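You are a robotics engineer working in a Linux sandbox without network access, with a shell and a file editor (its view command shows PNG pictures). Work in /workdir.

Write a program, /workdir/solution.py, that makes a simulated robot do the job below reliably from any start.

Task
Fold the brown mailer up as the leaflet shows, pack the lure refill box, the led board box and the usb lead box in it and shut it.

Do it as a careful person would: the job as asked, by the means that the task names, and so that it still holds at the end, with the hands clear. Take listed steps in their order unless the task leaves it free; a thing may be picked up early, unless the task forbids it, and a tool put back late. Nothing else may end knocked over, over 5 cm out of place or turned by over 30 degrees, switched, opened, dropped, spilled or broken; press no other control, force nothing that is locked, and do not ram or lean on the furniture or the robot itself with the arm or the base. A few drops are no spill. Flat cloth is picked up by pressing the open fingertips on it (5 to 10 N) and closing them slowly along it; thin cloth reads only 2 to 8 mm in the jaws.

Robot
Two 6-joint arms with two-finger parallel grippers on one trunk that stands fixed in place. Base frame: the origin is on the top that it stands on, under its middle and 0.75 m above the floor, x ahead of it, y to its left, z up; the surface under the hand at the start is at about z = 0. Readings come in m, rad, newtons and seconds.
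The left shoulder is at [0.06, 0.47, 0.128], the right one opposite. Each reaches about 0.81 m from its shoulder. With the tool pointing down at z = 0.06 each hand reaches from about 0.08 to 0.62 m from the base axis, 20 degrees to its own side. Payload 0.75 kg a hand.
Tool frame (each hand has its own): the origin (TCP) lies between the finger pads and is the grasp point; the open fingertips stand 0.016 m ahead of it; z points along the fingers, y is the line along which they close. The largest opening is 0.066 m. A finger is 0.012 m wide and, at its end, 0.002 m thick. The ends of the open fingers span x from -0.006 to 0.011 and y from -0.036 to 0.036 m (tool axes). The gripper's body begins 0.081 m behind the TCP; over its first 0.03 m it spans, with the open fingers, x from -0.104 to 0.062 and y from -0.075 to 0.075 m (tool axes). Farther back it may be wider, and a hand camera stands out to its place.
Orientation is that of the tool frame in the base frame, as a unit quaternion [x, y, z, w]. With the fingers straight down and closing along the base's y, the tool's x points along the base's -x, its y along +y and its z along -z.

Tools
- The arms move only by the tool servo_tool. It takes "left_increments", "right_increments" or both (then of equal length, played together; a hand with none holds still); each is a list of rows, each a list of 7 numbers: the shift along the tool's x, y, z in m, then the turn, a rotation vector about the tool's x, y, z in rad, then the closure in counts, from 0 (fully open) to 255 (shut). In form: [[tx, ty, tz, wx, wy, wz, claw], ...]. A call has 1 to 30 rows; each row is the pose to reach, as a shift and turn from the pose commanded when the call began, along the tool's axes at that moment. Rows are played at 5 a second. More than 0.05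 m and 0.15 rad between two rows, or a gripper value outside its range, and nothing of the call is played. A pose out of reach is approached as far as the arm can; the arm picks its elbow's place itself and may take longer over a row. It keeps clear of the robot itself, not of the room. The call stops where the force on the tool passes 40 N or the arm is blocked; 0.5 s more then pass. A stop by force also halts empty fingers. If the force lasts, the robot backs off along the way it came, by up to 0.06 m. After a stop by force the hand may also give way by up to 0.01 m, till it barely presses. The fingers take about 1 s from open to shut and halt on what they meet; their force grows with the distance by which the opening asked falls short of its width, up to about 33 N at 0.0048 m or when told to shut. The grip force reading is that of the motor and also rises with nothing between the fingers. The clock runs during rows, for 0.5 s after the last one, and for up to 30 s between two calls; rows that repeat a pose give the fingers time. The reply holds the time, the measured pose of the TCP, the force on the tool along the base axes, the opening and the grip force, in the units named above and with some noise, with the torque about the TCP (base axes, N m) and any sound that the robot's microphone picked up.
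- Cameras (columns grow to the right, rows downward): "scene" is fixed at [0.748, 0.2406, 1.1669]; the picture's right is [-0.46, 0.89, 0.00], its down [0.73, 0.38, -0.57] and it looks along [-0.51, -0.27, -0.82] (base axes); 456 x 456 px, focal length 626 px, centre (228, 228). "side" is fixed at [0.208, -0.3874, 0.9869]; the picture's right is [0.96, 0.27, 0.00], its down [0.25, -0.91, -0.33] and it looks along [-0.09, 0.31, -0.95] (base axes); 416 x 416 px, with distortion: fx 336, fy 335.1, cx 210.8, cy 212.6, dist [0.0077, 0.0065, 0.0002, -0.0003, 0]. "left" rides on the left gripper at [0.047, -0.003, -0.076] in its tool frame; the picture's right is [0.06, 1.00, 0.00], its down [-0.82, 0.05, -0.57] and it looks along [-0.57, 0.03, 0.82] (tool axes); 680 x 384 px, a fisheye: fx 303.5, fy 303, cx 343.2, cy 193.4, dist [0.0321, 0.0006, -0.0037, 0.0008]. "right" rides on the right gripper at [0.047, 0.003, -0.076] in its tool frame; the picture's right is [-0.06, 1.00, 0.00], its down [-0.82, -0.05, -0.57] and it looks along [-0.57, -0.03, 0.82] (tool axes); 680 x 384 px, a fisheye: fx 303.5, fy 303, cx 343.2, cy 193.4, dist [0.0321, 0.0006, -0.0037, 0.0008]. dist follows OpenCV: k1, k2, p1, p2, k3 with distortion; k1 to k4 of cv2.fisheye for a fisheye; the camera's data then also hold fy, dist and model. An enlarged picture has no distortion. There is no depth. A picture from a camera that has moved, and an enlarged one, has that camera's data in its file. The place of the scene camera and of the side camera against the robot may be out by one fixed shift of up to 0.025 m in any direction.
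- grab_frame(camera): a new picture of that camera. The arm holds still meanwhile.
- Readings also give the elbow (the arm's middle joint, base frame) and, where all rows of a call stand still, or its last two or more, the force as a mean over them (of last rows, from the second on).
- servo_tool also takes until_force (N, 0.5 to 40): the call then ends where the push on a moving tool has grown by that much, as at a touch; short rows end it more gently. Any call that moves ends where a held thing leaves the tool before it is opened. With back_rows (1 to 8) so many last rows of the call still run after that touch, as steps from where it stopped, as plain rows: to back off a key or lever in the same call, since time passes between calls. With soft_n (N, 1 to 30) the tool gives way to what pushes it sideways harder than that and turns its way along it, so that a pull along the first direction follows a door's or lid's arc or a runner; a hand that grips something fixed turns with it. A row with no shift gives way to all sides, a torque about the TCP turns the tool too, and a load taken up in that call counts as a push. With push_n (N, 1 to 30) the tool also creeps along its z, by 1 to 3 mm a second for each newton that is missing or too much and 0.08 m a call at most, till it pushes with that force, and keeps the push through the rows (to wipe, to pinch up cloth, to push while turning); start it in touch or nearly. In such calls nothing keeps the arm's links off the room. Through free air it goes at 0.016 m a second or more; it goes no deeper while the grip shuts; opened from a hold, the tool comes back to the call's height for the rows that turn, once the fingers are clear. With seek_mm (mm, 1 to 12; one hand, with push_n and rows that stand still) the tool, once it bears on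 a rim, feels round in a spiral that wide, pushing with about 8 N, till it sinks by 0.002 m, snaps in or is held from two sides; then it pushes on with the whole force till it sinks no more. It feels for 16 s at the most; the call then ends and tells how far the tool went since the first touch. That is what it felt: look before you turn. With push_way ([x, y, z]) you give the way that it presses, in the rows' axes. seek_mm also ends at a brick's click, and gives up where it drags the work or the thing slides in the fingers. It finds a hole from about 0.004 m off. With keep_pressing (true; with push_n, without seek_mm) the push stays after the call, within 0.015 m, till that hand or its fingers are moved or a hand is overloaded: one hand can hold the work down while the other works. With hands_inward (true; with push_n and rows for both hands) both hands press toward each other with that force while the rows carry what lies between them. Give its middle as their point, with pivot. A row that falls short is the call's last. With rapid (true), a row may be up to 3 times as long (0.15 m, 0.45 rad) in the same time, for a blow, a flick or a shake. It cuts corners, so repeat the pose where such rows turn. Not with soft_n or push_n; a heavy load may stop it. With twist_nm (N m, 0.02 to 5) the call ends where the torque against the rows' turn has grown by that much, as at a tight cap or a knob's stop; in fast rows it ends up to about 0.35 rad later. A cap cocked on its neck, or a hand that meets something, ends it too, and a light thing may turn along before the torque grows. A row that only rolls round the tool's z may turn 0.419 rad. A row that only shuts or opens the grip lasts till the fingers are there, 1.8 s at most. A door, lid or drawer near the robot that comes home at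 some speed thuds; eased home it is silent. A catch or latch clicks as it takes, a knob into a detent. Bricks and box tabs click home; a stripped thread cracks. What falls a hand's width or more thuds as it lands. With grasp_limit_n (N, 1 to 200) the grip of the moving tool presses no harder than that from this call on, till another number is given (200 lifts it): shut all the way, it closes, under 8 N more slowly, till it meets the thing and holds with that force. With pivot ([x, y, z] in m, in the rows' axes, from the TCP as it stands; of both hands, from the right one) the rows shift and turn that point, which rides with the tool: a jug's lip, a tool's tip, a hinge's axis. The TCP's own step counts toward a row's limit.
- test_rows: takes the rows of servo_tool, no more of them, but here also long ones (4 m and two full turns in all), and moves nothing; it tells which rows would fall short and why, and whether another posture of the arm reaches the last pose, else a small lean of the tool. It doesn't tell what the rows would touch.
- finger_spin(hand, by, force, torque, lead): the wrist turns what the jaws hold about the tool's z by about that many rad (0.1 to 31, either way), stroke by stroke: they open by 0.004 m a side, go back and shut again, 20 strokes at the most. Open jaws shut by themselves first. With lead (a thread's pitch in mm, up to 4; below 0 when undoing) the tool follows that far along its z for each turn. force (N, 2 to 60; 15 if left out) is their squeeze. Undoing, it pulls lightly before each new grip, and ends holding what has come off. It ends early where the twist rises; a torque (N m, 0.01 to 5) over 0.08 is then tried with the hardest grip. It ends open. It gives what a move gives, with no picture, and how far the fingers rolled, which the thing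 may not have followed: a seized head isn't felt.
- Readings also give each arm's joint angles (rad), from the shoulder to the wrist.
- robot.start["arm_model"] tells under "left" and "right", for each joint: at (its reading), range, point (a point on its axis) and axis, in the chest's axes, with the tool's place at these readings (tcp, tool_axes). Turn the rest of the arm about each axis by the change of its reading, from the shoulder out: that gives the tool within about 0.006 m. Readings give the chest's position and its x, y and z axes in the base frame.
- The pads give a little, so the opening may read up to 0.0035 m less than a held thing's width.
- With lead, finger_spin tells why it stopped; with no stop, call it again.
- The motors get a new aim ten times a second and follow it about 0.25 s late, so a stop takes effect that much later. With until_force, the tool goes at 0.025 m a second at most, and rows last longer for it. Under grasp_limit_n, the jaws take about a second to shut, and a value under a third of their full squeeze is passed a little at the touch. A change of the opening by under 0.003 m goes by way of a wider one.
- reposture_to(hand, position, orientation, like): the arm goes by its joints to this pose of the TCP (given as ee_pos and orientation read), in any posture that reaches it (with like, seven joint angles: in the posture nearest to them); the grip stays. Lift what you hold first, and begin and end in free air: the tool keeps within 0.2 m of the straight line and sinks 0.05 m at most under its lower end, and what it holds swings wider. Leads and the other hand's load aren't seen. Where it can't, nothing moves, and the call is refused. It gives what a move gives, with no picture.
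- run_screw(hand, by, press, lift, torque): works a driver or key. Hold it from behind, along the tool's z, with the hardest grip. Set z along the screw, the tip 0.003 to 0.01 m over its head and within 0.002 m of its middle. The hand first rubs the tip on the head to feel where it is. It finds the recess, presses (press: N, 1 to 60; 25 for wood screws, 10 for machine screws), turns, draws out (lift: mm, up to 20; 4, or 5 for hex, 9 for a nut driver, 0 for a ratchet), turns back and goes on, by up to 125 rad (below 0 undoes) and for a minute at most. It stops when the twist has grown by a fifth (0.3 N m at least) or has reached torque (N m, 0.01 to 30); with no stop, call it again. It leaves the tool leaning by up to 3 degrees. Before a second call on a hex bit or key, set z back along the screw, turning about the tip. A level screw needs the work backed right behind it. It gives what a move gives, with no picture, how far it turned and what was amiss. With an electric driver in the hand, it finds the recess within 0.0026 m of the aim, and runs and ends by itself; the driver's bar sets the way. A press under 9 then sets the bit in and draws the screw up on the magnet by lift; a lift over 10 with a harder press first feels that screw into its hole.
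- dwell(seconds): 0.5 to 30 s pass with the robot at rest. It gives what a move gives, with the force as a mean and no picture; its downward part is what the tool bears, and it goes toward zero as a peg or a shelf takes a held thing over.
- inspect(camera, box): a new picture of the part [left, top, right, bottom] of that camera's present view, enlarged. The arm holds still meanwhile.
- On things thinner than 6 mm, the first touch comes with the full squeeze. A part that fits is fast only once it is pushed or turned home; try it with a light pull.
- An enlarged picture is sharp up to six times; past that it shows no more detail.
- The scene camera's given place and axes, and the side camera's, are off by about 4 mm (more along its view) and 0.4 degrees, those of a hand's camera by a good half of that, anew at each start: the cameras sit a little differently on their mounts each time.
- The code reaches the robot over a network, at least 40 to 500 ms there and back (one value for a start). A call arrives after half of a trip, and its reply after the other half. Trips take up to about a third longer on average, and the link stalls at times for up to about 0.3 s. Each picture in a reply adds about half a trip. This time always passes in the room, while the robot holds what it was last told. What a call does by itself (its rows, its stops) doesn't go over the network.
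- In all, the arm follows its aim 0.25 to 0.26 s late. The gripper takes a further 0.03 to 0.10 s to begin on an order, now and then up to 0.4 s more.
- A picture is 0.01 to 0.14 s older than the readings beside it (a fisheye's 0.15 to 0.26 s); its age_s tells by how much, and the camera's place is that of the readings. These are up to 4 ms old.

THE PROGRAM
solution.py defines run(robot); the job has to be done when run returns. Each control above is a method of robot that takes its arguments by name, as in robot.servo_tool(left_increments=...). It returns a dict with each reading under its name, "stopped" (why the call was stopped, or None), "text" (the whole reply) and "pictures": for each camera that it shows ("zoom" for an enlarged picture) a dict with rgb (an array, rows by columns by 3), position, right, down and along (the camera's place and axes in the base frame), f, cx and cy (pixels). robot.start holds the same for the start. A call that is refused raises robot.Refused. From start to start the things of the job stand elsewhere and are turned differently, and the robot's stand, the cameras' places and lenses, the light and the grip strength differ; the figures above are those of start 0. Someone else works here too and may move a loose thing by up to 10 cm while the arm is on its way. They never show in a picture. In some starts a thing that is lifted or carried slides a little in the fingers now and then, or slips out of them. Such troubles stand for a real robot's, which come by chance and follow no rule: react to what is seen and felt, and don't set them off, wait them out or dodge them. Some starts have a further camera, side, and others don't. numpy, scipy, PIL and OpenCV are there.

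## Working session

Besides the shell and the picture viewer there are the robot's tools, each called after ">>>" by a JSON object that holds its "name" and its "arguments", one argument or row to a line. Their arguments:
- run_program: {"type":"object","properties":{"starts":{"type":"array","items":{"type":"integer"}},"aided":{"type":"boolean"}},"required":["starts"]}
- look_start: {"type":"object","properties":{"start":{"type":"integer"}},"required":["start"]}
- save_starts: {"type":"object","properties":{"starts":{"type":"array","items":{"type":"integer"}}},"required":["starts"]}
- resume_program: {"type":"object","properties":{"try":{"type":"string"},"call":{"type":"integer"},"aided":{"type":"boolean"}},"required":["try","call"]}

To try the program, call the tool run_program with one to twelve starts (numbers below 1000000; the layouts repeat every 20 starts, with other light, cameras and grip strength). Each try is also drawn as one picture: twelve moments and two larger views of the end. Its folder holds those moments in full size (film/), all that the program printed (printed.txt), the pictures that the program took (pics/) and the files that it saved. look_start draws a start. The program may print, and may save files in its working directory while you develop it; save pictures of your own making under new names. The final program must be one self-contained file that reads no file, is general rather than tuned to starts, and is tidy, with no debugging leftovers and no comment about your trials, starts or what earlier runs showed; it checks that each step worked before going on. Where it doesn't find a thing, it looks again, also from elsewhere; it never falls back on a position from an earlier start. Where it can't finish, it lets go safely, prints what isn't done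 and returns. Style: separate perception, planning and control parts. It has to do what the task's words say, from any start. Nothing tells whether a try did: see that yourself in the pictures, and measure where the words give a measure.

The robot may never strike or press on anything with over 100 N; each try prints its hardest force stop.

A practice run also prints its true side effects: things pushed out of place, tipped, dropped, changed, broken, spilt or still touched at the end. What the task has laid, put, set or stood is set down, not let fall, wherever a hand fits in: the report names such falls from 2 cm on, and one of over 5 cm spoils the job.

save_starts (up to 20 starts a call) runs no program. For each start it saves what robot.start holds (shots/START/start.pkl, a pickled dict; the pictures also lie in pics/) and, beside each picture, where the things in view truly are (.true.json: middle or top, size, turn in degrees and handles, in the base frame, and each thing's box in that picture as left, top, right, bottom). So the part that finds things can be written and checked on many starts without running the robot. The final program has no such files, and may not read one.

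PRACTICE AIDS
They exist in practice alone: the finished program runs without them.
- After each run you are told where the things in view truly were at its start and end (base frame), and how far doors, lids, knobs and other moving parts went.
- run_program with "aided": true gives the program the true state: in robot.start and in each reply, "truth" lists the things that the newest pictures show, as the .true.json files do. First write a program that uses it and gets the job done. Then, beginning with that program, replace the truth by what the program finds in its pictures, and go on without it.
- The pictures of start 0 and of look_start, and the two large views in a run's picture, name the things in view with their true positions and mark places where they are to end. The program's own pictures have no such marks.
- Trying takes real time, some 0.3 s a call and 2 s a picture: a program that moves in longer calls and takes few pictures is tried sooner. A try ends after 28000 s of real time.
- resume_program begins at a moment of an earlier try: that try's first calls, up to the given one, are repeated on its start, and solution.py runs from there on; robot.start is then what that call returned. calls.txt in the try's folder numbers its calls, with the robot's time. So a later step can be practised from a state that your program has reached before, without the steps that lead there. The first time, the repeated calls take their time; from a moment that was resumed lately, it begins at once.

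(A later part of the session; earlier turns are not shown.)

```bash
cd /workdir; cat src/h_job.py exp.py harness.py
```

```text
# ======================================================================================
# The job
# ======================================================================================

COMFORTABLE = 2.0


class Job(Bench):
    """Plans each move, plays it, and looks whether it worked."""

    def __init__(self, robot):
        super().__init__(robot)
        self.agenda = Agenda()

    def prepare(self, moves):
        """One of the moves and a plan for it; where all are awkward or impossible, the mailer is slid first."""
        for slid in range(6):
            best, steps = None, []
            for move in moves:
                steps.append(move.step(self.shape))
                plan = steps[-1].choose(self.chains, self.room, self.mailer.place)
                if plan and plan.cost < COMFORTABLE + 0.5 * slid:
                    return move, plan
                if plan and (best is None or plan.cost < best[1].cost):
                    best = move, plan
            if slid == 5:
                break
            slides = Slides(self.shape, self.mailer.place, self.chains, self.room)
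            way = next(filter(None, (slides.toward(step, best[1].cost - 0.4 if best else np.inf) for step in steps)), None)
            if way is None:
                break
            self.slide(*way)
        if best is None:
            raise Trouble(f"the arms cannot get at the mailer to {' '.join(map(str, moves[0].name))}")
        return best

    def hover(self, *choices):
        """Bring the hands to where their strokes begin and look; tells whether the mailer is still as planned for."""
        planned = self.mailer
        goals = {choice.side: (choice.joints[0], choice.strokes.openings[0]) for choice in choices}
        self.park(*(SHOULDERS.keys() - goals.keys()))
        if not self.travel(goals, (25,)):
            self.park(*goals)
            if not self.travel(goals):
                self.observe()
                return False
        eyes = [OTHER[side] if self.arms[side].loaded else side for side in goals]
        if not self.glance(eyes) and not self.glance([*eyes, *self.fixed]):
            self.observe()
            if planned.offset(self.mailer) > 12 or not self.travel(goals):
                return False
        return planned.offset(self.mailer) < 12

    def play(self, choice, *legs, stride=9.0, **options):
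        keys = choice.keys(self.mailer.place, *legs)
        return not keys or self.driver.follow(choice.side, keys, stride, **options)

    def take(self, choice):
        """From hovering to the first touch and the grip; a pinch has to feel the card."""
        arm = self.arms[choice.side]
        return (self.play(choice, "hover", "near", hold=1) and self.play(choice, "set")
                and self.play(choice, "grip", hold=1, grasp_limit_n=choice.strokes.grip[0])
                and (arm.grip != CARD or 0.3 < arm.opening < 8))

    def let_go(self, choice):
        if not self.play(choice, "back", "open", "leave") and not self.play(choice, "open", "leave"):
            self.back_off(choice.side, choice.strokes.openings[-1])

    def slide(self, grip, places):
        """Take hold of the mailer and slide it through the places."""
        if not self.hover(grip):
            return
        arm = self.arms[grip.side]
        if self.take(grip):
            keys = [grip.keys(pose(p=Z) @ place, "grip")[0] for place in places]
            self.driver.follow(grip.side, keys, 16)
            reached = places[np.argmin([np.abs(difference(key.tool, arm.tool)) @ vec(1, 1, 1, 100, 100, 100) for key in keys])]
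            self.mailer = self.mailer.moved(reached)
            self.seen = self.seen.moved(blend(reached, places[0], 0.4 * arm.push.any()))
        self.let_go(grip)
        self.check([grip.side], "front")

    def check(self, sides, crease):
        if not self.glance([*sides, "scene"], crease):
            self.observe(crease)

    def stroke(self, work, hold):
        """Play a stroke, with the other hand holding the mailer if need be; tells whether nothing stopped it."""
        def holder(leg, **options):
            return hold is None or self.play(hold, leg, **options)

        strokes = work.strokes
        if not ((hold is None or self.take(hold)) and holder("rock", stride=6, hold=2) and self.take(work)
                and holder("down", stride=6) and holder("shift") and self.play(work, "raise")
                and self.play(work, "fold", hold=2, grasp_limit_n=strokes.grip[1])):
            return False
        if work.keys(self.mailer.place, "finish"):
            self.let_go(hold)
            self.mailer, hold = Mailer(self.mailer.place, strokes.shape_after("fold").folds), self.park(hold.side)
            if not self.play(work, "finish", stride=6, hold=4):
                return False
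        if strokes.wait:
            self.robot.dwell(seconds=strokes.wait)
        self.let_go(work)
        if hold:
            self.let_go(hold)
        return True

    def carry_out(self, moves):
        """Make one of the moves and measure what came of it; gives the move."""
        for _ in range(4):
            move, (_, work, hold) = self.prepare(moves)
            choices = [work] if hold is None else [hold, work]
            if not self.hover(*choices):
                continue
            if self.stroke(work, hold):
                for arm in self.arms.values():
                    arm.boldness = 1.0
            else:
                for choice in choices[::-1]:
                    self.back_off(choice.side, max(self.arms[choice.side].opening, choice.strokes.openings[-1]))
            self.mailer = Mailer(self.mailer.place, work.strokes.shape_after("leave").folds)
            self.check([choice.side for choice in choices], move.crease)
            return move
        raise Trouble("the hands cannot get to the mailer")

    def work_off(self, due):
        """Make moves till none is due."""
        while moves := due(self.shape):
            if self.agenda.tries[moves[0].name] >= 9:
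                raise Trouble(f"it does not work to {' '.join(map(str, moves[0].name))}")
            self.driver.heard = ""
            self.agenda.note(self.carry_out(moves), self.driver.heard)

    # ---- Packing ----

    def fetch(self, parcel, pick, planned):
        """Look at the box once more from above and lift it; gives where it stood, or None if it is not in the hand."""
        side, arm = pick.side, self.arms[pick.side]
        self.park(OTHER[side])
        if not self.travel({side: (pick.joints[0], OPEN)}):
            return None
        found = find_parcel([self.shoot(side)], parcel, planned, 24, self.support)
        place = min((found.place, found.place @ planar(0, 0, np.pi)), key=lambda place: np.abs(place - planned).sum())
        if found.score < SPOTTED or joint_room(arm.chain.joints(pick.keys(place, "set")[0].tool)) < -0.05:
            return None
        self.driver.follow(side, pick.keys(place, "hover", "near"), hold=1)
        if self.driver.follow(side, pick.keys(place, "set"), 8, hold=1):
            self.driver.follow(side, pick.keys(place, "grip"), hold=3, grasp_limit_n=pick.strokes.grip[0])
            arm.loaded = abs(arm.opening + 1.5 - parcel.size[0]) < 8
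        if not arm.loaded:
            self.back_off(side, OPEN)
            return None
        self.driver.follow(side, pick.keys(place, "leave"))
        return place

    def set_down(self, side, down, opened):
        self.driver.follow(side, down, 8, hold=1)
        self.arms[side].loaded = False
        self.driver.follow(side, opened, 14)

    def put_back(self, pick, place):
        if self.travel({pick.side: (pick.joints[0], OPEN)}):
            self.set_down(pick.side, pick.keys(place, "grip"), pick.keys(place, "set") + pick.keys(place, "hover"))

    def stow(self, step):
        """Carry the box that is in the hand to the mailer and set it down in it; tells whether that could be done."""
        for _ in range(3):
            plan = step.choose(self.chains, self.room, self.mailer.place)
            if plan and self.hover(plan.work):
                put, place = plan.work, self.mailer.place
                self.set_down(put.side, put.keys(place, "hover", "near", "set"), put.keys(place, "open", "leave"))
                return True
        return False

    def pack(self, parcel):
        """Put a box into the mailer, on top of those that are there."""
        near = self.room.board
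        for _ in range(6):
            near = self.locate(parcel, near)
            if self.is_inside(near):
                return
            pick, near, step = packing(self.shape, parcel, self.level, near, self.chains, self.room)
            self.prepare([Move(("pack", parcel.name), None, lambda shape: step)])
            try:
                place = self.fetch(parcel, pick, near)
                if place is not None:
                    if self.stow(step):
                        self.level += parcel.size[2]
                        return
                    self.put_back(pick, place)
            except Slipped:
                near = self.arms[pick.side].tool
                self.back_off(pick.side, OPEN)
        raise Trouble(f"the {parcel.name} cannot be packed")
from harness import *
def notes(c): w=c.strokes.ways; return c.side[0].upper()+':'+','.join(f'{n[:3]}={w[n][c.index]:g}' for n in w.dtype.names)
def _gs(v):
    d=dict(v.__dict__); d['rgb']=d['rgb'].astype(np.uint8)
    for k in('light','brown','green'): d.pop(k,None)
    return d
def _ss(v,d):
    v.__dict__.update(d); v.rgb=v.rgb.astype(np.float32); s=cv2.GaussianBlur(v.rgb,(0,0),0.8)+8
    v.light=np.log(s.mean(2)); v.brown=np.log(s[...,0]/s[...,2]); v.green=np.log(s[...,1]/np.sqrt(s[...,0]*s[...,2]))
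View.__getstate__=_gs; View.__setstate__=_ss
def _gr(r): d=dict(r.__dict__); d.pop('fields',None); return d
Room.__getstate__=_gr
_measure=dev.measure; LAST={}
def spy_measure(V,m,s0):
    s=_measure(V,m,s0); LAST.update(V=V,m=m,s0=s0,s=s); return s
dev.measure=spy_measure
def believed(m): return ' '.join(f'{short(tname(c))}={np.degrees(a):.0f}' for c,a in m.folds.items() if a and c!='tipped')+' TIPPED'*bool(m.folds.get('tipped'))
class Dev(Job):
    loud={'fold','finish','grip','rock','down','raise','lead','shift'}; snaps=False
    def report(b,tag,m0,creases=()):
        tr=b.robot.truth; n=b.robot.n; s=LAST['s']
        pickle.dump((LAST['V'],LAST['m'],LAST['s0'],s.mailer,dict(tr)),open(f'o{n}.pkl','wb'))
        bad=[f"{short(tname(c))}={np.degrees(s.mailer.folds[c]):.0f}/{tr[tname(c)]['now']:.0f}" for c in CREASES if tr.get(tname(c),{}).get('n',0)>n-len(LAST['V']) and abs(np.degrees(s.mailer.folds[c])-tr[tname(c)]['now'])>4]
        log(f'  [{n}] {tag} sh{s.share:.2f} mv',xyt(inverse(m0.place)@s.mailer.place),*(['BAD',*bad] if bad else []),*[f'{short(tname(c))}~{d:.0f}' for c,d in s.doubts.items() if d>12 or c in creases])
    def observe(b,*names):
        m=b.mailer
        try: Job.observe(b,*names)
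        finally: b.report('seen',m,names)
    def glance(b,src,*names):
        m=b.mailer; s=Job.glance(b,src,*names); b.report('glance'+'' if s else 'NO',m,names); return s
    def prepare(b,moves):
        t=time.process_time(); mv,p=Job.prepare(b,moves)
        log(' plan',mv.name,round(p.cost,2),*[notes(c) for c in p[1:] if c],f'{time.process_time()-t:.0f}s'); return mv,p
    def slide(b,grip,places):
        log(' slide',notes(grip),xyt(places[0]),'->',xyt(places[-1]),len(places)); Job.slide(b,grip,places)
    def travel(b,goals,*a):
        r=Job.travel(b,goals,*a)
        if not r: log('  no travel',list(goals),a)
        return r
    def play(b,c,*legs,**o):
        n=b.robot.n; r=Job.play(b,c,*legs,**o)
        if b.robot.n==n: return r
        if not r or set(legs)&b.loud: show(b,c.side,'+'.join(legs)+('' if r else ' STOPPED'))
        if {'fold','finish','raise','lead','shift','down'}&set(legs) and b.snaps: b.snap()
        return r
    def snap(b,cam='scene'):
        v=b.shoot(cam,apply(b.mailer.place,[(x,y,z) for x in(-150,150) for y in(-80,80) for z in (0,120)])); cv2.imwrite(f'f{b.robot.n}.png',v.rgb[:,:,::-1].astype(np.uint8)); log('    snap',b.robot.n,b.robot.angles())
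    def carry_out(b,moves):
        mv=Job.carry_out(b,moves); b.done=getattr(b,'done',[])+[mv.name]; mark(b,believed(b.mailer))
        if b.done.count(mv.name)>=b.patience.get(mv.name,b.patience.get(mv.name[0],4)): b.stuck=mv.name
        return mv
    patience={('lift','front'):6,'roll':2}; stuck=None
    def work_off(b,due):
        def d(shape):
            m=due(shape)
            if any(x.name==b.stuck for x in m): raise Trouble('dev: stuck')
            return m
        return Job.work_off(b,d)
    def search(b,views,finder,what):
        def f(V):
            t=time.process_time(); r=finder(V); log('  find',what,len(V),round(r.score,2),xyt(r.place),f'{time.process_time()-t:.0f}s'); return r
        return Job.search(b,views,f,what)
    def tp(b,parcel):
        t=b.robot.truth.get(parcel.name); return t and (vec(*t['centre'])*1000).round(1).tolist()+[round(t['yaw']),'age',b.robot.n-t['n']]
    def locate(b,parcel,near):
        n=b.robot.n; r=Job.locate(b,parcel,near); log('  locate',parcel.name,xyt(r),r[2,3].round(1),'calls',b.robot.n-n,'true',b.tp(parcel)); return r
    def fetch(b,parcel,pick,planned):
        r=Job.fetch(b,parcel,pick,planned); log(f'  [{b.robot.n}] fetch',notes(pick),None if r is None else xyt(r),'op',round(b.arms[pick.side].opening,1),'true',b.tp(parcel)); return r
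    def set_down(b,side,down,opened):
        b.driver.follow(side, down, 8, hold=1); show(b,side,'down'); b.snap()
        b.arms[side].loaded = False
        b.driver.follow(side, opened, 14); b.snap()
    def key(b): return '/workdir/my/cal/%s.pkl'%'_'.join(f'{v:.0f}' for v in b.firsts['scene'].read_pose[:3,3])
    def store(b): pickle.dump((b.calibration,b.room,b.mailer,{s:(a.bias,a.friction) for s,a in b.arms.items()}),open(b.key(),'wb'))
    def survey(b):
        if not os.path.exists(b.key()): Job.survey(b); return b.store()
        for side,arm in b.arms.items(): b.driver.swing(side,[np.append(arm.q[0],RAISED[1:])],OPEN)
        b.calibration,b.room,b.mailer,S=pickle.load(open(b.key(),'rb')); b.seen=b.mailer
        for s,a in b.arms.items(): a.chain=Chain(s,b.calibration.errors[s]); a.bias,a.friction=S[s]
    def calibrate(b):
        r=Job.calibrate(b); log('  calibrated',r,xyt(b.mailer.place),[b.calibration.count(s) for s in b.calibration.errors]); return r
def resume(robot,run,n): return begin(robot,run,n,Dev)
def guarded(f):
    def run(robot):
        try: f(robot)
        except Exception: log(traceback.format_exc()[-1200:])
    return run
"""dev harness: from harness import *; b=begin(robot[,run,n]); mark(b,name)"""
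import os
os.environ.setdefault('OMP_NUM_THREADS','1')
from dev import *
import dev,builtins,time,traceback
def log(*a):
    with open('out.txt','a') as f: builtins.print(*a,file=f)
dev.print=log
def short(n): return ''.join(w[0] for w in n.split()).upper()
def self_heard(r): return {k:v for k,v in r.items() if 'sound' in k or 'hear' in k or 'micro' in k}
class Spy:
    def __init__(s,robot,n=0):
        s.robot=robot; s.start=robot.start; s.Refused=robot.Refused; s.n=n; s.truth={}; s.see(robot.start); s.t=robot.start.get('time',0); s.verbose=True; s.until=s.t+1500; s.real=time.time()+3600
    def see(s,r):
        for t in s.truth.values(): t['old']=True
        for t in r.get('truth',[]): s.truth[t['name'].replace('brown mailer ','')]=dict(t,n=s.n)
    def __getattr__(s,name):
        def f(**k):
            if s.t>s.until or time.time()>s.real: raise KeyError('dev: budget used up')
            s.n+=1; r=s.last=getattr(s.robot,name)(**k); s.see(r); s.t=r.get('time',s.t)
            if name in('servo_tool','dwell'):
                s.moved=r
                ex=[l for l in r['text'].split('\n') if not l.startswith(('time','left_','right_','chest','left joints','right joints','stops so far'))]
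                if self_heard(r): log('   HEARD',s.n,self_heard(r))
                if ex: log('   TEXT',s.n,[e[:170] for e in ex])
            return r
        return f
    def angles(s):
        if 'brown mailer' not in s.truth: return ''
        m=s.truth['brown mailer']
        return '| '+' '.join(f"{short(n)}={t['now']:.0f}{'?' if t.get('n',0)<s.n-3 else ''}" for n,t in sorted(s.truth.items()) if 'now' in t and abs(t['now'])>1.5)+f" | {[round(1000*c) for c in m['centre']]} {m['yaw']:.0f} t{m['tilt']}"
def mark(b,name):
    r=b.robot; b.robot=b.driver.robot=None
    os.makedirs('st',exist_ok=True); pickle.dump((b,r.truth),open(f'st/{r.n}.pkl','wb')); b.robot=b.driver.robot=r
    log(f'== {name} call {r.n} t={r.t:.0f} cpu={time.process_time():.0f}',r.angles())
def begin(robot,run=None,n=0,cls=None):
    r=Spy(robot,n)
    if run is None: return (cls or Bench)(r)
    b,tr=pickle.load(open(glob.glob(f'/workdir/runs/{run}*/st/{n}.pkl')[0],'rb')); r.truth={**tr,**r.truth}
    b.robot=b.driver.robot=r
    if cls: b.__class__=cls
    return b
def keep(b,v,name,m=None,k=1):
    cv2.imwrite(name+'.png',overlay(v,m,k) if m else v.rgb[:,:,::-1].astype(np.uint8)); pickle.dump((v,b.mailer,dict(b.robot.truth)),open(name+'.pkl','wb'))
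def snap(b,name,cam='scene',at=(0,20,40),r=190):
    v=b.shoot(cam,apply(b.mailer.place,at),r); keep(b,v,name); return v
def show(b,side,tag='',finger=0):
    a=b.arms[side]; M=b.mailer.place; T=a.tool
    log(f'[{b.robot.n}] {tag} {side[0]} tip',apply(inverse(M)@T,(0,finger*a.opening/2,TIP)).round(1),'err',(M[:3,:3].T@(T[:3,3]-a.chain.tool(a.wanted)[:3,3])).round(1),'F',(M[:3,:3].T@a.force).round(0),'op',round(a.opening,1))
def plan(b,strokes,holds=None):
    t=time.process_time(); strokes=list(strokes); holds=list(holds) if holds else None
    r=choose(strokes,holds,b.chains,b.room,b.mailer.place)
    if r is None: log('NO PLAN',[len(reachable(strokes,c,b.mailer.place)) for c in b.chains.values()],sum(bool(s.sound) for s in strokes)); raise Trouble('no plan')
    for c in r:
        if c: log('  plan',c.side,round(c.cost,2),c.stroke.notes,round(time.process_time()-t,1))
    return r
def stepwise(b,c,cuts,tag='',finger=0,stride=10.):
    keys=c.stroke.placed(b.mailer.place); b.travel(c.side,c.joints[0],keys[0].opening); i=1
    for j in list(cuts)+[len(keys)]:
        ok=b.driver.follow(c.side,keys[i:j],stride); show(b,c.side,f'{tag}{j-1}',finger); i=j
        if not ok: return False
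    return True
LONG={'front':'front wall','back':'back wall','lid':'lid','tuck':'tuck flap','front ear':'front ear','back ear':'back ear','wing':'lid wing','outer':'outer wall','top':'wall top','inner':'inner wall'}
def tname(n): return LONG[n] if isinstance(n,str) else ('left ','right ')[n[1]>0]+LONG[n[0]]
def true_folds(b):
    for c in b.fixed: b.robot.grab_frame(camera=c)
    b.mailer=b.mailer.folded({n:rad(b.robot.truth[tname(n)]['now']) for n in CREASES if tname(n) in b.robot.truth}); log('  truth',b.robot.angles())
```

```bash
cd /workdir; sed -n 1,330p src/d_vision.py
```

```text
# ======================================================================================
# Perception
# ======================================================================================

class View:
    """One picture with its lens and the pose that its camera is believed to have."""

    def __init__(self, picture, source=None, read_q=None):
        self.source, self.read_q = source, read_q
        self.rgb = picture["rgb"].astype(np.float32)
        self.focal = vec(picture["f"], picture.get("fy", picture["f"]))
        self.centre = vec(picture["cx"], picture["cy"]) - 0.5
        self.dist = picture.get("dist")
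        self.fisheye = picture.get("model") == "fisheye"
        u, _, vt = np.linalg.svd(np.column_stack([picture[k] for k in ("right", "down", "along")]))
        self.pose = self.read_pose = pose(u @ vt, 1000 * np.asarray(picture["position"]))
        self.size = self.rgb.shape[1::-1]
        smooth = cv2.GaussianBlur(self.rgb, (0, 0), 0.8) + 8
        self.light = np.log(smooth.mean(2))
        self.brown = np.log(smooth[..., 0] / smooth[..., 2])
        self.green = np.log(smooth[..., 1] / np.sqrt(smooth[..., 0] * smooth[..., 2]))
        self.usable = cv2.erode((smooth.max(2) > 22).astype(np.uint8), np.ones((5, 5)))

    def project(self, points, camera=None):
        p = apply(inverse(self.pose if camera is None else camera), points)
        if self.fisheye:
            r = np.hypot(p[..., 0], p[..., 1]) + 1e-9
            t = np.arctan2(r, p[..., 2])
            scale = t * np.polyval([*self.dist[::-1], 1], t * t) / r
        else:
            scale = 1 / np.maximum(p[..., 2], 1)
            if self.dist is not None:
                r2 = (p[..., 0] ** 2 + p[..., 1] ** 2) * scale ** 2
                scale = scale * (1 + self.dist[0] * r2 + self.dist[1] * r2 * r2)
        return self.centre + self.focal * p[..., :2] * scale[..., None]

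    def rays(self, pixels):
        m = (np.asarray(pixels, float) - self.centre) / self.focal
        r = np.linalg.norm(m, axis=-1, keepdims=True) + 1e-9
        t = r
        for _ in range(4 if self.dist is not None else 0):
            t = r / np.polyval([*self.dist[:4 if self.fisheye else 2][::-1], 1], t * t)
        t = t if self.fisheye else np.arctan(t)
        return np.concatenate([m / r * np.sin(t), np.cos(t)], -1) @ self.pose[:3, :3].T

    def hide_robot(self, arms, own=None, border=4):
        """Mark what the robot covers. arms holds a chain, joint angles, opening and whether it is loaded for each arm."""
        columns, rows = (np.arange(0, n, 4) + 1.5 for n in self.size)
        rays, eye = self.rays(np.stack(np.meshgrid(columns, rows), -1)), self.pose[:3, 3]
        covered = np.zeros(rays.shape[:2], bool)
        balls = [(POLE_LOW + share * (POLE_HIGH - POLE_LOW), POLE_RADIUS + 5) for share in np.linspace(0, 1, 36)]
        balls += [(25 * Z, FOOT_RADIUS + 6), (60 * Z, FOOT_RADIUS), (POLE_HIGH, 110)]
        for chain, q, opening, loaded in arms:
            balls += [(SHOULDERS[chain.side] * vec(1, 1, 0.6), BASE_RADIUS + 15)]
            balls += list(zip(chain.spheres(q), ARM_RADII)) * (chain.side != own)
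            T = chain.tool(q)
            balls += [(apply(T, TIP * Z), 48)] * loaded
            pieces = slice(0, len(FINGERS) + 1 if chain.side == own else None)
            for normals, offsets in zip(PIECE_NORMALS[pieces] @ T[:3, :3].T, piece_offsets(opening)):
                slope = rays @ normals.T
                t = (offsets - normals @ (eye - T[:3, 3])) / (slope + 1e-12)
                covered |= np.where(slope < 0, t, 0).max(-1).clip(0) < np.where(slope > 0, t, np.inf).min(-1)
        for centre, radius in balls:
            reach = np.linalg.norm(centre - eye)
            covered |= rays @ (centre - eye) > np.sqrt(max(reach ** 2 - radius ** 2, 0))
        covered = cv2.resize(covered.astype(np.uint8), self.size, interpolation=cv2.INTER_NEAREST)
        self.usable &= 1 - cv2.dilate(covered, np.ones((2 * border + 1,) * 2))

    @staticmethod
    def sample(layer, pixels, outside=0):
        grid = pixels.reshape(-1, pixels.shape[-2], 2).astype(np.float32)
        return cv2.remap(layer, grid, None, cv2.INTER_LINEAR, borderValue=outside).reshape(pixels.shape[:-1])


Edges = namedtuple("Edges", "panel point outward crease")


def make_edges(spacing=5.0):
    """Points along the cut edges and creases of the blank, and round its four slots."""
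    rows = []

    def trace(index, a, b, outward):
        count = max(1, int(np.linalg.norm(b - a) / spacing))
        for share in (np.arange(count) + 0.5) / count:
            p = a + share * (b - a)
            joined = [i for i, other in enumerate(PANELS.values()) if other.beyond(p + 0.3 * outward) < 0]
            name = NAMES[index]
            notch = name == "front" and abs(p[0]) < 14 and p[1] < -100
            tab = name[0] == "inner" and abs(p[0]) > INNER_END - 1 and 16 < abs(p[1]) < 43
            if not notch and not tab:
                rows.append((index, vec(*p, CARD / 2), vec(*outward, 0), bool(joined)))

    for index, panel in enumerate(PANELS.values()):
        for a, b, outward in zip(panel.outline, np.roll(panel.outline, -1, 0), panel.normals):
            trace(index, a, b, outward)
    return Edges(*map(np.array, zip(*rows)))


EDGES = make_edges()


def first_hit(frames, eye, targets):
    """Which panel each ray from the eye through a target meets first, and at what share of the way."""
    share = np.full(len(targets), np.inf)
    which = np.full(len(targets), -1)
    for index, name in enumerate(NAMES):
        back = inverse(frames[name])
        origin, ways = apply(back, eye), (targets - eye) @ back[:3, :3].T
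        t = (CARD / 2 - origin[2]) / (ways[:, 2] + 1e-12)
        hit = (t > 0) & (t < share) & (PANELS[name].beyond(origin[:2] + t[:, None] * ways[:, :2]) < 0)
        share[hit], which[hit] = t[hit], index
    return which, share


Outline = namedtuple("Outline", "panel flat pixels across bare weight")


def outline_in(view, frames):
    """The edge points that should show in this view: against the surroundings (bare) or against other card.

    Gives their panels, their places in the blank, their pixels, the outward normals in the picture,
    and weights that tell how surely each would be seen.
    """
    T = np.array([frames[name] for name in NAMES])
    R, eye = T[EDGES.panel, :3, :3], view.pose[:3, 3]
    points = np.einsum("nij,nj->ni", R, EDGES.point) + T[EDGES.panel, :3, 3]
    outward, normal = np.einsum("nij,nj->ni", R, EDGES.outward), R[:, :, 2]
    tangent = np.cross(outward, normal)
    away = unit(np.cross(tangent, points - eye))
    away *= np.sign(np.sum(away * outward, 1))[:, None]
    rim = np.sign(np.sum(away * normal, 1))[:, None] * CARD / 2
    points = points + rim * normal
    own, beside, beyond = first_hit(frames, eye, np.vstack([points + gap * away for gap in (-5, 0.8, 4)]))[0].reshape(3, -1)
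    faces = scaled(np.sign(np.sum((eye - T[:, :3, 3]) * T[:, :3, 2], 1)), T[:, :3, 2])
    bare = (beside < 0) & (beyond < 0)
    shaded = (own == EDGES.panel) & (beyond >= 0) & (np.sum(faces[own] * faces[beyond], 1) < 0.8)
    pixels = view.project(points)
    along = view.project(points + tangent) - pixels
    weight = np.where(bare, 1, np.where(EDGES.crease, 0.15, 0.5)) * np.clip(np.linalg.norm(along, axis=1), 0.2, 1.5)
    across = unit(np.column_stack([along[:, 1], -along[:, 0]]))
    across *= np.sign(np.sum(across * (view.project(points + away) - pixels), 1))[:, None]
    keep = (bare | shaded) & (view.sample(view.usable, pixels[None])[0] > 0)
    return Outline(*(part[keep] for part in (EDGES.panel, EDGES.point + rim * Z, pixels, across, bare, weight)))


def find_steps(view, outline, reach):
    """Along each normal, the offset and height of the likeliest step: off the card, or to card of another shade."""
    offsets = np.arange(-reach - 3, reach + 3.1, 0.5)
    line = outline.pixels[:, None] + offsets[:, None] * outline.across[:, None]
    brown, light = (ndimage.gaussian_filter1d(view.sample(layer, line, np.nan), 2.0, axis=1, order=1) * 6.5
                    for layer in (view.brown, view.light))
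    step = np.where(outline.bare[:, None], -brown, 0.7 * np.abs(light) - np.abs(brown))
    clear = ndimage.minimum_filter1d(view.sample(view.usable, line), 9, axis=1) > 0
    step = np.where(clear & np.isfinite(step), step, 0)[:, 5:-5]
    offsets = offsets[5:-5]
    peak = np.zeros_like(step, bool)
    peak[:, 1:-1] = (step[:, 1:-1] >= step[:, :-2]) & (step[:, 1:-1] > step[:, 2:])
    peak[:, 1:-1] &= (step[:, :-2] > 0) & (step[:, 2:] > 0)
    best = np.argmax(np.where(peak, np.minimum(step, 0.25), 0) * np.exp(-0.5 * (offsets / reach) ** 2), 1)
    best = np.clip(best, 1, len(offsets) - 2)
    rows = np.arange(len(best))
    before, at, after = step[rows, best - 1], step[rows, best], step[rows, best + 1]
    fine = 0.25 * (before - after) / np.minimum(before - 2 * at + after, -1e-9)
    return offsets[best] + np.clip(fine, -0.25, 0.25), np.where(peak[rows, best], at, 0)


class Fit(namedtuple("Fit", "x covariance met due")):
    """Parameters and their covariance; for each panel, how much of its edges was met and how much was due."""

    @property
    def share(self):
        return self.met.sum() / max(self.due.sum(), 1)

    @property
    def merit(self):
        return self.met.sum() - 0.5 * self.due.sum()


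def fit_outline(views, unpack, spread, reaches, start):
    """Find the parameters for which the mailer's edges lie on those in the views.

    unpack turns parameters into a Mailer and one camera pose per view; spread is their prior deviation from zero.
    """
    x = start.copy()

    def misses(params):
        mailer, cameras = unpack(params)
        T = np.array(list(mailer.frames().values()))
        return np.concatenate([
            np.sum((view.project(np.einsum("nij,nj->ni", T[seen.panel, :3, :3], seen.flat) + T[seen.panel, :3, 3], camera)
                    - seen.pixels) * seen.across, 1) / (slack * np.where(seen.bare, 1, 1.8))
            for view, camera, seen, slack in zip(views, cameras, matches, slacks)])

    for reach in reaches:
        mailer, cameras = unpack(x)
        frames, matches, due = mailer.frames(), [], []
        for view, camera in zip(views, cameras):
            view.pose = camera
            outline = outline_in(view, frames)
            offset, height = find_steps(view, outline, reach) if len(outline.panel) else (np.zeros(0),) * 2
            seen = outline._replace(pixels=outline.pixels + offset[:, None] * outline.across)
            matches.append(Outline(*(part[height > 0.06] for part in seen)))
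            due.append(outline)
        slacks = [max(1, 0.7 * view.focal[0] / np.linalg.norm(view.pose[:3, 3] - mailer.place[:3, 3])) for view in views]
        miss = misses(x)
        J = np.column_stack([(misses(x + d) - miss) / 1e-3 for d in np.diag(1e-3 * spread)])
        step = np.zeros(len(x))
        for scale in np.geomspace(reach, max(reach / 4, 0.8), 5):
            weight = 1 / (1 + ((miss + J @ step) / scale) ** 2) ** 2 / max(reach / 3, 1.0) ** 2
            information = J.T @ (weight[:, None] * J) + np.eye(len(x))
            step = -np.linalg.solve(information, J.T @ (weight * miss) + x / spread)
        x = x + step * spread

    def tally(outlines, counted):
        panels, weights = np.hstack([(outline.panel, outline.weight) for outline in outlines])
        return np.bincount(panels.astype(int), weights * counted, len(NAMES))

    return Fit(x, np.linalg.inv(information) * np.outer(spread, spread), tally(matches, np.abs(miss + J @ step) < 1.5), tally(due, 1))


def agreement(views, mailer, cameras, blur):
    """A quick measure of how well the mailer's silhouette parts card from other things, to within so many pixels."""
    frames, total = mailer.frames(), 0
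    for view, camera in zip(views, cameras):
        view.pose = camera
        outline = outline_in(view, frames)
        if outline.bare.any():
            sides = (outline.pixels[:, None] + blur * vec(-0.8, -0.3, 0.3, 0.8)[:, None] * outline.across[:, None])[outline.bare]
            steps = view.sample(view.brown, sides) @ vec(1, 1, -1, -1) / 2
            total += np.sum((np.clip(steps, -0.25, 0.25) - 0.03) * view.sample(view.usable, sides).min(1))
    return total


def fit_best(views, unpack, spread, starts, reach, enough=lambda fit: fit.share > 0.85):
    """The best of fit_outline from these starts; ends early with one that is good enough."""
    best = None
    for start in starts:
        fit = fit_outline(views, unpack, spread, [*np.geomspace(reach, 3, 5), 2.5], start)
        best = fit if best is None or fit.merit > best.merit + 3 else best
        if enough(best):
            break
    for view, camera in zip(views, unpack(best.x)[1]):
        view.pose = camera
    return best


def likely_starts(views, unpack, spread, count, reach):
    """Zero, and then the likeliest few of many draws from the prior."""
    yield 0 * spread
    draws = np.random.default_rng(0).normal(0, spread, (count, len(spread)))
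    yield from sorted(draws, key=lambda x: -agreement(views, *unpack(x), reach))[:3]


class Sight(namedtuple("Sight", "mailer share doubts")):
    def doubtful(self, creases):
        return [name for name in creases if self.doubts[name] > 9]


def measure(views, expected, before):
    """Fit the mailer's place and folds to the views; it is as expected, as it was before, or somewhere between.

    The doubts tell for each crease by how many degrees its angle may be off.
    """
    angles, earlier = (vec(*(mailer.folds[name] for name in CREASES)) for mailer in (expected, before))
    back = inverse(expected.place) @ before.place
    change = np.concatenate([back[:2, 3], [heading(back)], earlier - angles, np.zeros(2 * len(views))])
    spread = np.concatenate([[5, 5, 0.03], 0.003 + 0.02 * np.minimum(10 * np.abs(angles), 1 + np.abs(angles)), np.full(2 * len(views), 0.002)])
    spread += np.minimum(0.3 * np.abs(change), 3 * spread + 0.2)
    cameras, cuts = [view.pose for view in views], [3, 3 + len(CREASES)]

    def unpack(x):
        shift, bends, pans = np.split(x, cuts)
        return (expected.moved(expected.place @ planar(*shift)).folded(dict(zip(CREASES, angles + bends))),
                [camera @ pose(turn([*pan, 0])) for camera, pan in zip(cameras, pans.reshape(-1, 2))])

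    def missed(fit):
        return (fit.met < 0.45 * fit.due - 4)[1:]

    def search(starts):
        return fit_best(views, unpack, spread, starts, 18, lambda fit: fit.share > 0.75 and not missed(fit).any())

    fit = search([share * change for share in (0, 0.4, 1)[:3 if change.any() else 1]])
    for crease in np.flatnonzero(missed(fit))[:2] if fit.share > 0.6 else ():
        spread[3 + crease] = 0.4
        fit = search([fit.x + rad(angle) * np.eye(len(spread))[3 + crease] for angle in (0, 20, -20, 42, -42)])
    deviations = np.degrees(np.sqrt(np.split(np.diag(fit.covariance), cuts)[1]))
    mailer = unpack(fit.x)[0]
    mailer = mailer.folded({name: 0.0 for name in CREASES if abs(mailer.folds[name]) < rad(2.5)})
    return Sight(mailer, fit.share, dict(zip(CREASES, np.where(missed(fit), 90, 3 * deviations))))


# ---- Calibration of arms and cameras against the flat blank ----

Sighting = namedtuple("Sighting", "source read_q read_pose relative weights")
TIP_CORNERS = np.array([(7.6, -33.3, TIP), (7.6, 33.3, TIP)])
FIXED_SPREAD = vec(12, 12, 12, .006, .006, .006)
SIGHTING_NOISE = vec(.4, .4, .4, .0012, .0012, .0012)


def find_tips(view, mount):
    """The pixels of the far corners of the open fingertips in a hand camera's view."""
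    found = []
    for expected, inward in zip(view.project(TIP_CORNERS, mount), (1, -1)):
        window = expected + np.stack(np.meshgrid(*[np.arange(-22, 22, 0.25)] * 2), -1)
        grey = view.sample(view.rgb.mean(2), window)
        finger = np.percentile(grey, 6)
        level = min((finger + np.percentile(grey, 65)) / 2, 1.5 * finger + 15)
        _, regions = cv2.connectedComponents((grey < level).astype(np.uint8))
        dark = window[regions == np.bincount(regions[grey <= finger]).argmax()]
        found.append(dark[np.argsort(dark @ vec(inward, -1))[-6:]].mean(0))
    return np.array(found)


class Calibration:
    """The errors of both arms and of the fixed cameras, as far as the sightings tell them."""

    SPREADS = {"left": Chain.SPREAD, "right": Chain.SPREAD, "scene": FIXED_SPREAD, "side": FIXED_SPREAD}

    def __init__(self):
        self.errors = {source: 0 * spread for source, spread in self.SPREADS.items()}
        self.sightings = []
        self.lenses, self.tips = {}, {side: [] for side in SHOULDERS}

    def camera(self, shot, errors=None):
        errors = (errors or self.errors)[shot.source]
        if shot.source in SHOULDERS:
            return Chain(shot.source, errors).camera(shot.read_q, shot.read_pose)
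        return nudged(shot.read_pose, errors)
```

```bash
cd /workdir; cat lg mock.py dev.py; nproc; ls runs | tail -5; ls runs/043_start8 runs/043_start8/st
```

```text
#!/bin/bash
# lg RUN START [from-pattern]
grep -v "^  File\|^    [a-z~^]* *[~^]\|^    [a-rt-z]\|^    self\|^Traceback" runs/$1_start$2/out.txt | sed -n "/${3:-.}/,\$p" | cut -c1-${W:-170}
"""offline: plan the whole job on ideal kinematics.  python3 mock.py 0 1 2"""
from exp import *
import exp,harness,sys
exp.log=harness.log=dev.print=log=builtins.print
ROOMS={**pickle.load(open('my/rooms0.pkl','rb')),**pickle.load(open('my/rooms1.pkl','rb'))}
class FakeDriver(Driver):
    def __init__(s,robot):
        Driver.__init__(s,robot); s.t=0
    def play(s,side,rows,free=False,**o):
        a=s.arms[side]; c=a.commands(rows); s.t+=.2*len(c)+.8; a.command=c[-1][1]
        if joint_room(np.array([r.q for r in rows])).min()<-.15: log('   OUT OF RANGE',side)
        a.aim=a.read_q=rows[-1].q; a.grip,a.push,a.squeeze=rows[-1][1:]; a.opening=a.grip; return True
class R:
    n=0
    def __init__(s,k): s.start=pickle.load(open(f'shots/{k}/start.pkl','rb'))
    def dwell(s,seconds): pass
class Mock(Job):
    def __init__(b,k):
        Job.__init__(b,R(k)); b.driver=FakeDriver(b.robot); b.arms=b.driver.arms; T=truth_of(k); b.T=T
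        b.mailer=b.seen=Mailer(tpose(T['brown mailer'])); b.room=Room(b.mailer.place,tpose(T['spares board']) if 'spares board' in T else ROOMS[k][0],ROOMS[k][1],b.first_hands); b.slid=0; b.costs=[]
        for s in SHOULDERS: b.driver.swing(s,[b.parked(s)],OPEN)
    def glance(b,*a): b.seen=b.mailer; b.driver.t+=1; return True
    def observe(b,*a): b.park(*SHOULDERS); b.seen=b.mailer
    def locate(b,p,near):
        if p.name in b.T: return pose(p=12*Z)@tpose(b.T[p.name])@planar(0,0,np.pi/2)
        return pose(p=12*Z)@b.room.board@planar(0,88*(PARCELS.index(p)-1),np.pi/2)
    def shoot(b,*a): return None
    def prepare(b,moves):
        t=time.process_time(); mv,p=Job.prepare(b,moves); b.costs.append(round(p.cost,1))
        if V: log(' plan',mv.name,round(p.cost,2),*[notes(c) for c in p[1:] if c],f'{time.process_time()-t:.0f}s t={b.driver.t:.0f}')
        return mv,p
    def slide(b,grip,places):
        b.slid+=1
        if V: log(' slide',notes(grip),xyt(places[0]),'->',xyt(places[-1]),len(places))
        Job.slide(b,grip,places)
    def travel(b,goals,*a):
        t=time.process_time(); r=Job.travel(b,goals,*a)
        if not r and V: log('  no travel',list(goals),a,round(time.process_time()-t))
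        return r
V=os.environ.get('V')
def fake_finder(): dev.find_parcel=lambda views,parcel,near,*a: Found(1,near)
def save(b,f):
    r=b.robot; b.robot=b.driver.robot=None; fs=b.firsts; b.firsts=None; pickle.dump(b.__dict__,open(f,'wb')); b.robot=b.driver.robot=r; b.firsts=fs
def load(k,tag):
    b=Mock(k); r,fs=b.robot,b.firsts; b.__dict__.update(pickle.load(open(f'my/m{k}{tag}.pkl','rb'))); b.robot=b.driver.robot=r; b.firsts=fs; return b
if __name__=='__main__':
  import mock
  for k in map(int,sys.argv[1:]):
    b=mock.Mock(k); t=time.process_time(); r='ok'
    fake_finder()
    try:
        b.work_off(b.agenda.walls); save(b,f'my/m{k}w.pkl'); b.costs.append(f'|{b.slid}|')
        for p in PARCELS: b.pack(p)
        b.costs.append(f'|{b.slid}|'); b.work_off(b.agenda.lid)
    except Trouble as e: r='TROUBLE '+str(e)+' | '+believed(b.mailer)
    save(b,f'my/m{k}.pkl')
    log(k,r,xyt(b.mailer.place),'slides',b.slid,f'sim {b.driver.t:.0f} cpu {time.process_time()-t:.0f}',*b.costs,flush=True)
import glob,os,pickle,json,sys
for _f in sorted(glob.glob('/workdir/src/*.py')): exec(compile(open(_f).read(),_f,'exec'))
np.set_printoptions(precision=2,suppress=True,linewidth=200)
def sheet(ims,out='/workdir/my/g.png',n=2,H=None):
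    H=H or max(i.shape[0] for i in ims)
    ims=[cv2.resize(i,(int(i.shape[1]*H/i.shape[0]),H),interpolation=cv2.INTER_AREA) if i.shape[0]!=H else i for i in ims]
    rows=[np.hstack(ims[i:i+n]) for i in range(0,len(ims),n)]; W=max(r.shape[1] for r in rows)
    cv2.imwrite(out,np.vstack([np.pad(r,((0,0),(0,W-r.shape[1]),(0,0))) for r in rows]))
def overlay(v,m,k=1,text=''):
    im=cv2.resize(v.rgb[:,:,::-1].astype(np.uint8),None,fx=k,fy=k,interpolation=cv2.INTER_CUBIC)
    us=cv2.resize(v.usable,None,fx=k,fy=k,interpolation=cv2.INTER_NEAREST)==0; im[us,0]=np.minimum(im[us,0],195)+60
    for u in outline_in(v,m.frames())[2]: cv2.circle(im,tuple((((u+.5)*k-.5)*8).astype(int)),9,(0,0,255),-1,cv2.LINE_AA,3)
    cv2.putText(im,text,(4,16),0,0.5,(0,255,255),1)
    return im
def truth_of(s):
    D={}
    for c in('scene','side','left','right'):
        T=json.load(open(f'/workdir/shots/{s}/pics/000_{c}.true.json'))
        for t in (T if isinstance(T,list) else T['things']): D[t['name']]=t
    return D
def tpose(t): return planar(1000*t['centre'][0],1000*t['centre'][1],rad(t['yaw']))
def xyt(T): return vec(T[0,3],T[1,3],np.degrees(heading(T))).round(1)
def wire(im,v,T,pts,col,k=1):
    P=apply(T,pts); P=np.concatenate([np.linspace(a,b,8) for a,b in zip(P,np.roll(P,-1,0))])
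    cv2.polylines(im,[(((v.project(P)+.5)*k-.5)*8).clip(-2e4,2e4).astype(np.int32)],True,col,1,cv2.LINE_AA,3)
2
043_start8
044_start4
044_start8
045_start4
045_start8
runs/043_start8:
calls.txt
f10.png
f100.png
f12.png
f122.png
f124.png
f126.png
f143.png
f180.png
f197.png
f218.png
f22.png
f239.png
f24.png
f273.png
f289.png
f305.png
f322.png
f34.png
f342.png
f344.png
f346.png
f350.png
f36.png
f380.png
f395.png
f397.png
f416.png
f418.png
f437.png
f439.png
f453.png
f455.png
f46.png
f469.png
f471.png
f48.png
f485.png
f487.png
f501.png
f503.png
f517.png
f519.png
f533.png
f535.png
f549.png
f551.png
f565.png
f567.png
f58.png
f581.png
f583.png
f597.png
f599.png
f60.png
f613.png
f615.png
f629.png
f631.png
f645.png
f647.png
f661.png
f663.png
f677.png
f679.png
f693.png
f695.png
f70.png
f709.png
f711.png
f725.png
f727.png
f741.png
f743.png
f757.png
f759.png
f773.png
f775.png
f789.png
f791.png
f80.png
f805.png
f807.png
f821.png
f823.png
f837.png
f839.png
f853.png
f855.png
f869.png
f871.png
f885.png
f887.png
f89.png
f901.png
f903.png
f905.png
f909.png
f935.png
f937.png
f939.png
f943.png
f970.png
f972.png
f974.png
f978.png
film
film.png
o104.pkl
o106.pkl
o112.pkl
o116.pkl
o132.pkl
o136.pkl
o149.pkl
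o15.pkl
o152.pkl
o155.pkl
o161.pkl
o163.pkl
o169.pkl
o17.pkl
o174.pkl
o186.pkl
o191.pkl
o203.pkl
o208.pkl
o212.pkl
o224.pkl
o229.pkl
o233.pkl
o245.pkl
o248.pkl
o255.pkl
o267.pkl
o27.pkl
o279.pkl
o283.pkl
o29.pkl
o295.pkl
o299.pkl
o311.pkl
o316.pkl
o327.pkl
o332.pkl
o336.pkl
o354.pkl
o370.pkl
o374.pkl
o385.pkl
o39.pkl
o390.pkl
o402.pkl
o407.pkl
o41.pkl
o411.pkl
o423.pkl
o428.pkl
o432.pkl
o444.pkl
o448.pkl
o460.pkl
o464.pkl
o476.pkl
o480.pkl
o492.pkl
o496.pkl
o5.pkl
o508.pkl
o51.pkl
o512.pkl
o524.pkl
o528.pkl
o53.pkl
o540.pkl
o544.pkl
o556.pkl
o560.pkl
o572.pkl
o576.pkl
o588.pkl
o592.pkl
o604.pkl
o608.pkl
o620.pkl
o624.pkl
o63.pkl
o636.pkl
o640.pkl
o65.pkl
o652.pkl
o656.pkl
o668.pkl
o672.pkl
o684.pkl
o688.pkl
o700.pkl
o704.pkl
o716.pkl
o720.pkl
o73.pkl
o732.pkl
o736.pkl
o748.pkl
o75.pkl
o752.pkl
o764.pkl
o768.pkl
o780.pkl
o784.pkl
o796.pkl
o800.pkl
o812.pkl
o816.pkl
o828.pkl
o83.pkl
o832.pkl
o844.pkl
o848.pkl
o85.pkl
o860.pkl
o864.pkl
o876.pkl
o880.pkl
o892.pkl
o896.pkl
o913.pkl
o917.pkl
o919.pkl
o925.pkl
o929.pkl
o94.pkl
o947.pkl
o957.pkl
o96.pkl
o961.pkl
o965.pkl
o982.pkl
o990.pkl
out.txt
pics
printed.txt
solution.py
st

runs/043_start8/st:
104.pkl
132.pkl
149.pkl
15.pkl
186.pkl
2.pkl
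208.pkl
229.pkl
245.pkl
27.pkl
279.pkl
295.pkl
311.pkl
327.pkl
370.pkl
385.pkl
39.pkl
407.pkl
428.pkl
444.pkl
460.pkl
476.pkl
492.pkl
508.pkl
51.pkl
524.pkl
540.pkl
556.pkl
572.pkl
588.pkl
604.pkl
620.pkl
63.pkl
636.pkl
652.pkl
668.pkl
684.pkl
700.pkl
716.pkl
73.pkl
732.pkl
748.pkl
764.pkl
780.pkl
796.pkl
812.pkl
828.pkl
83.pkl
844.pkl
860.pkl
876.pkl
892.pkl
917.pkl
94.pkl
957.pkl
990.pkl
```

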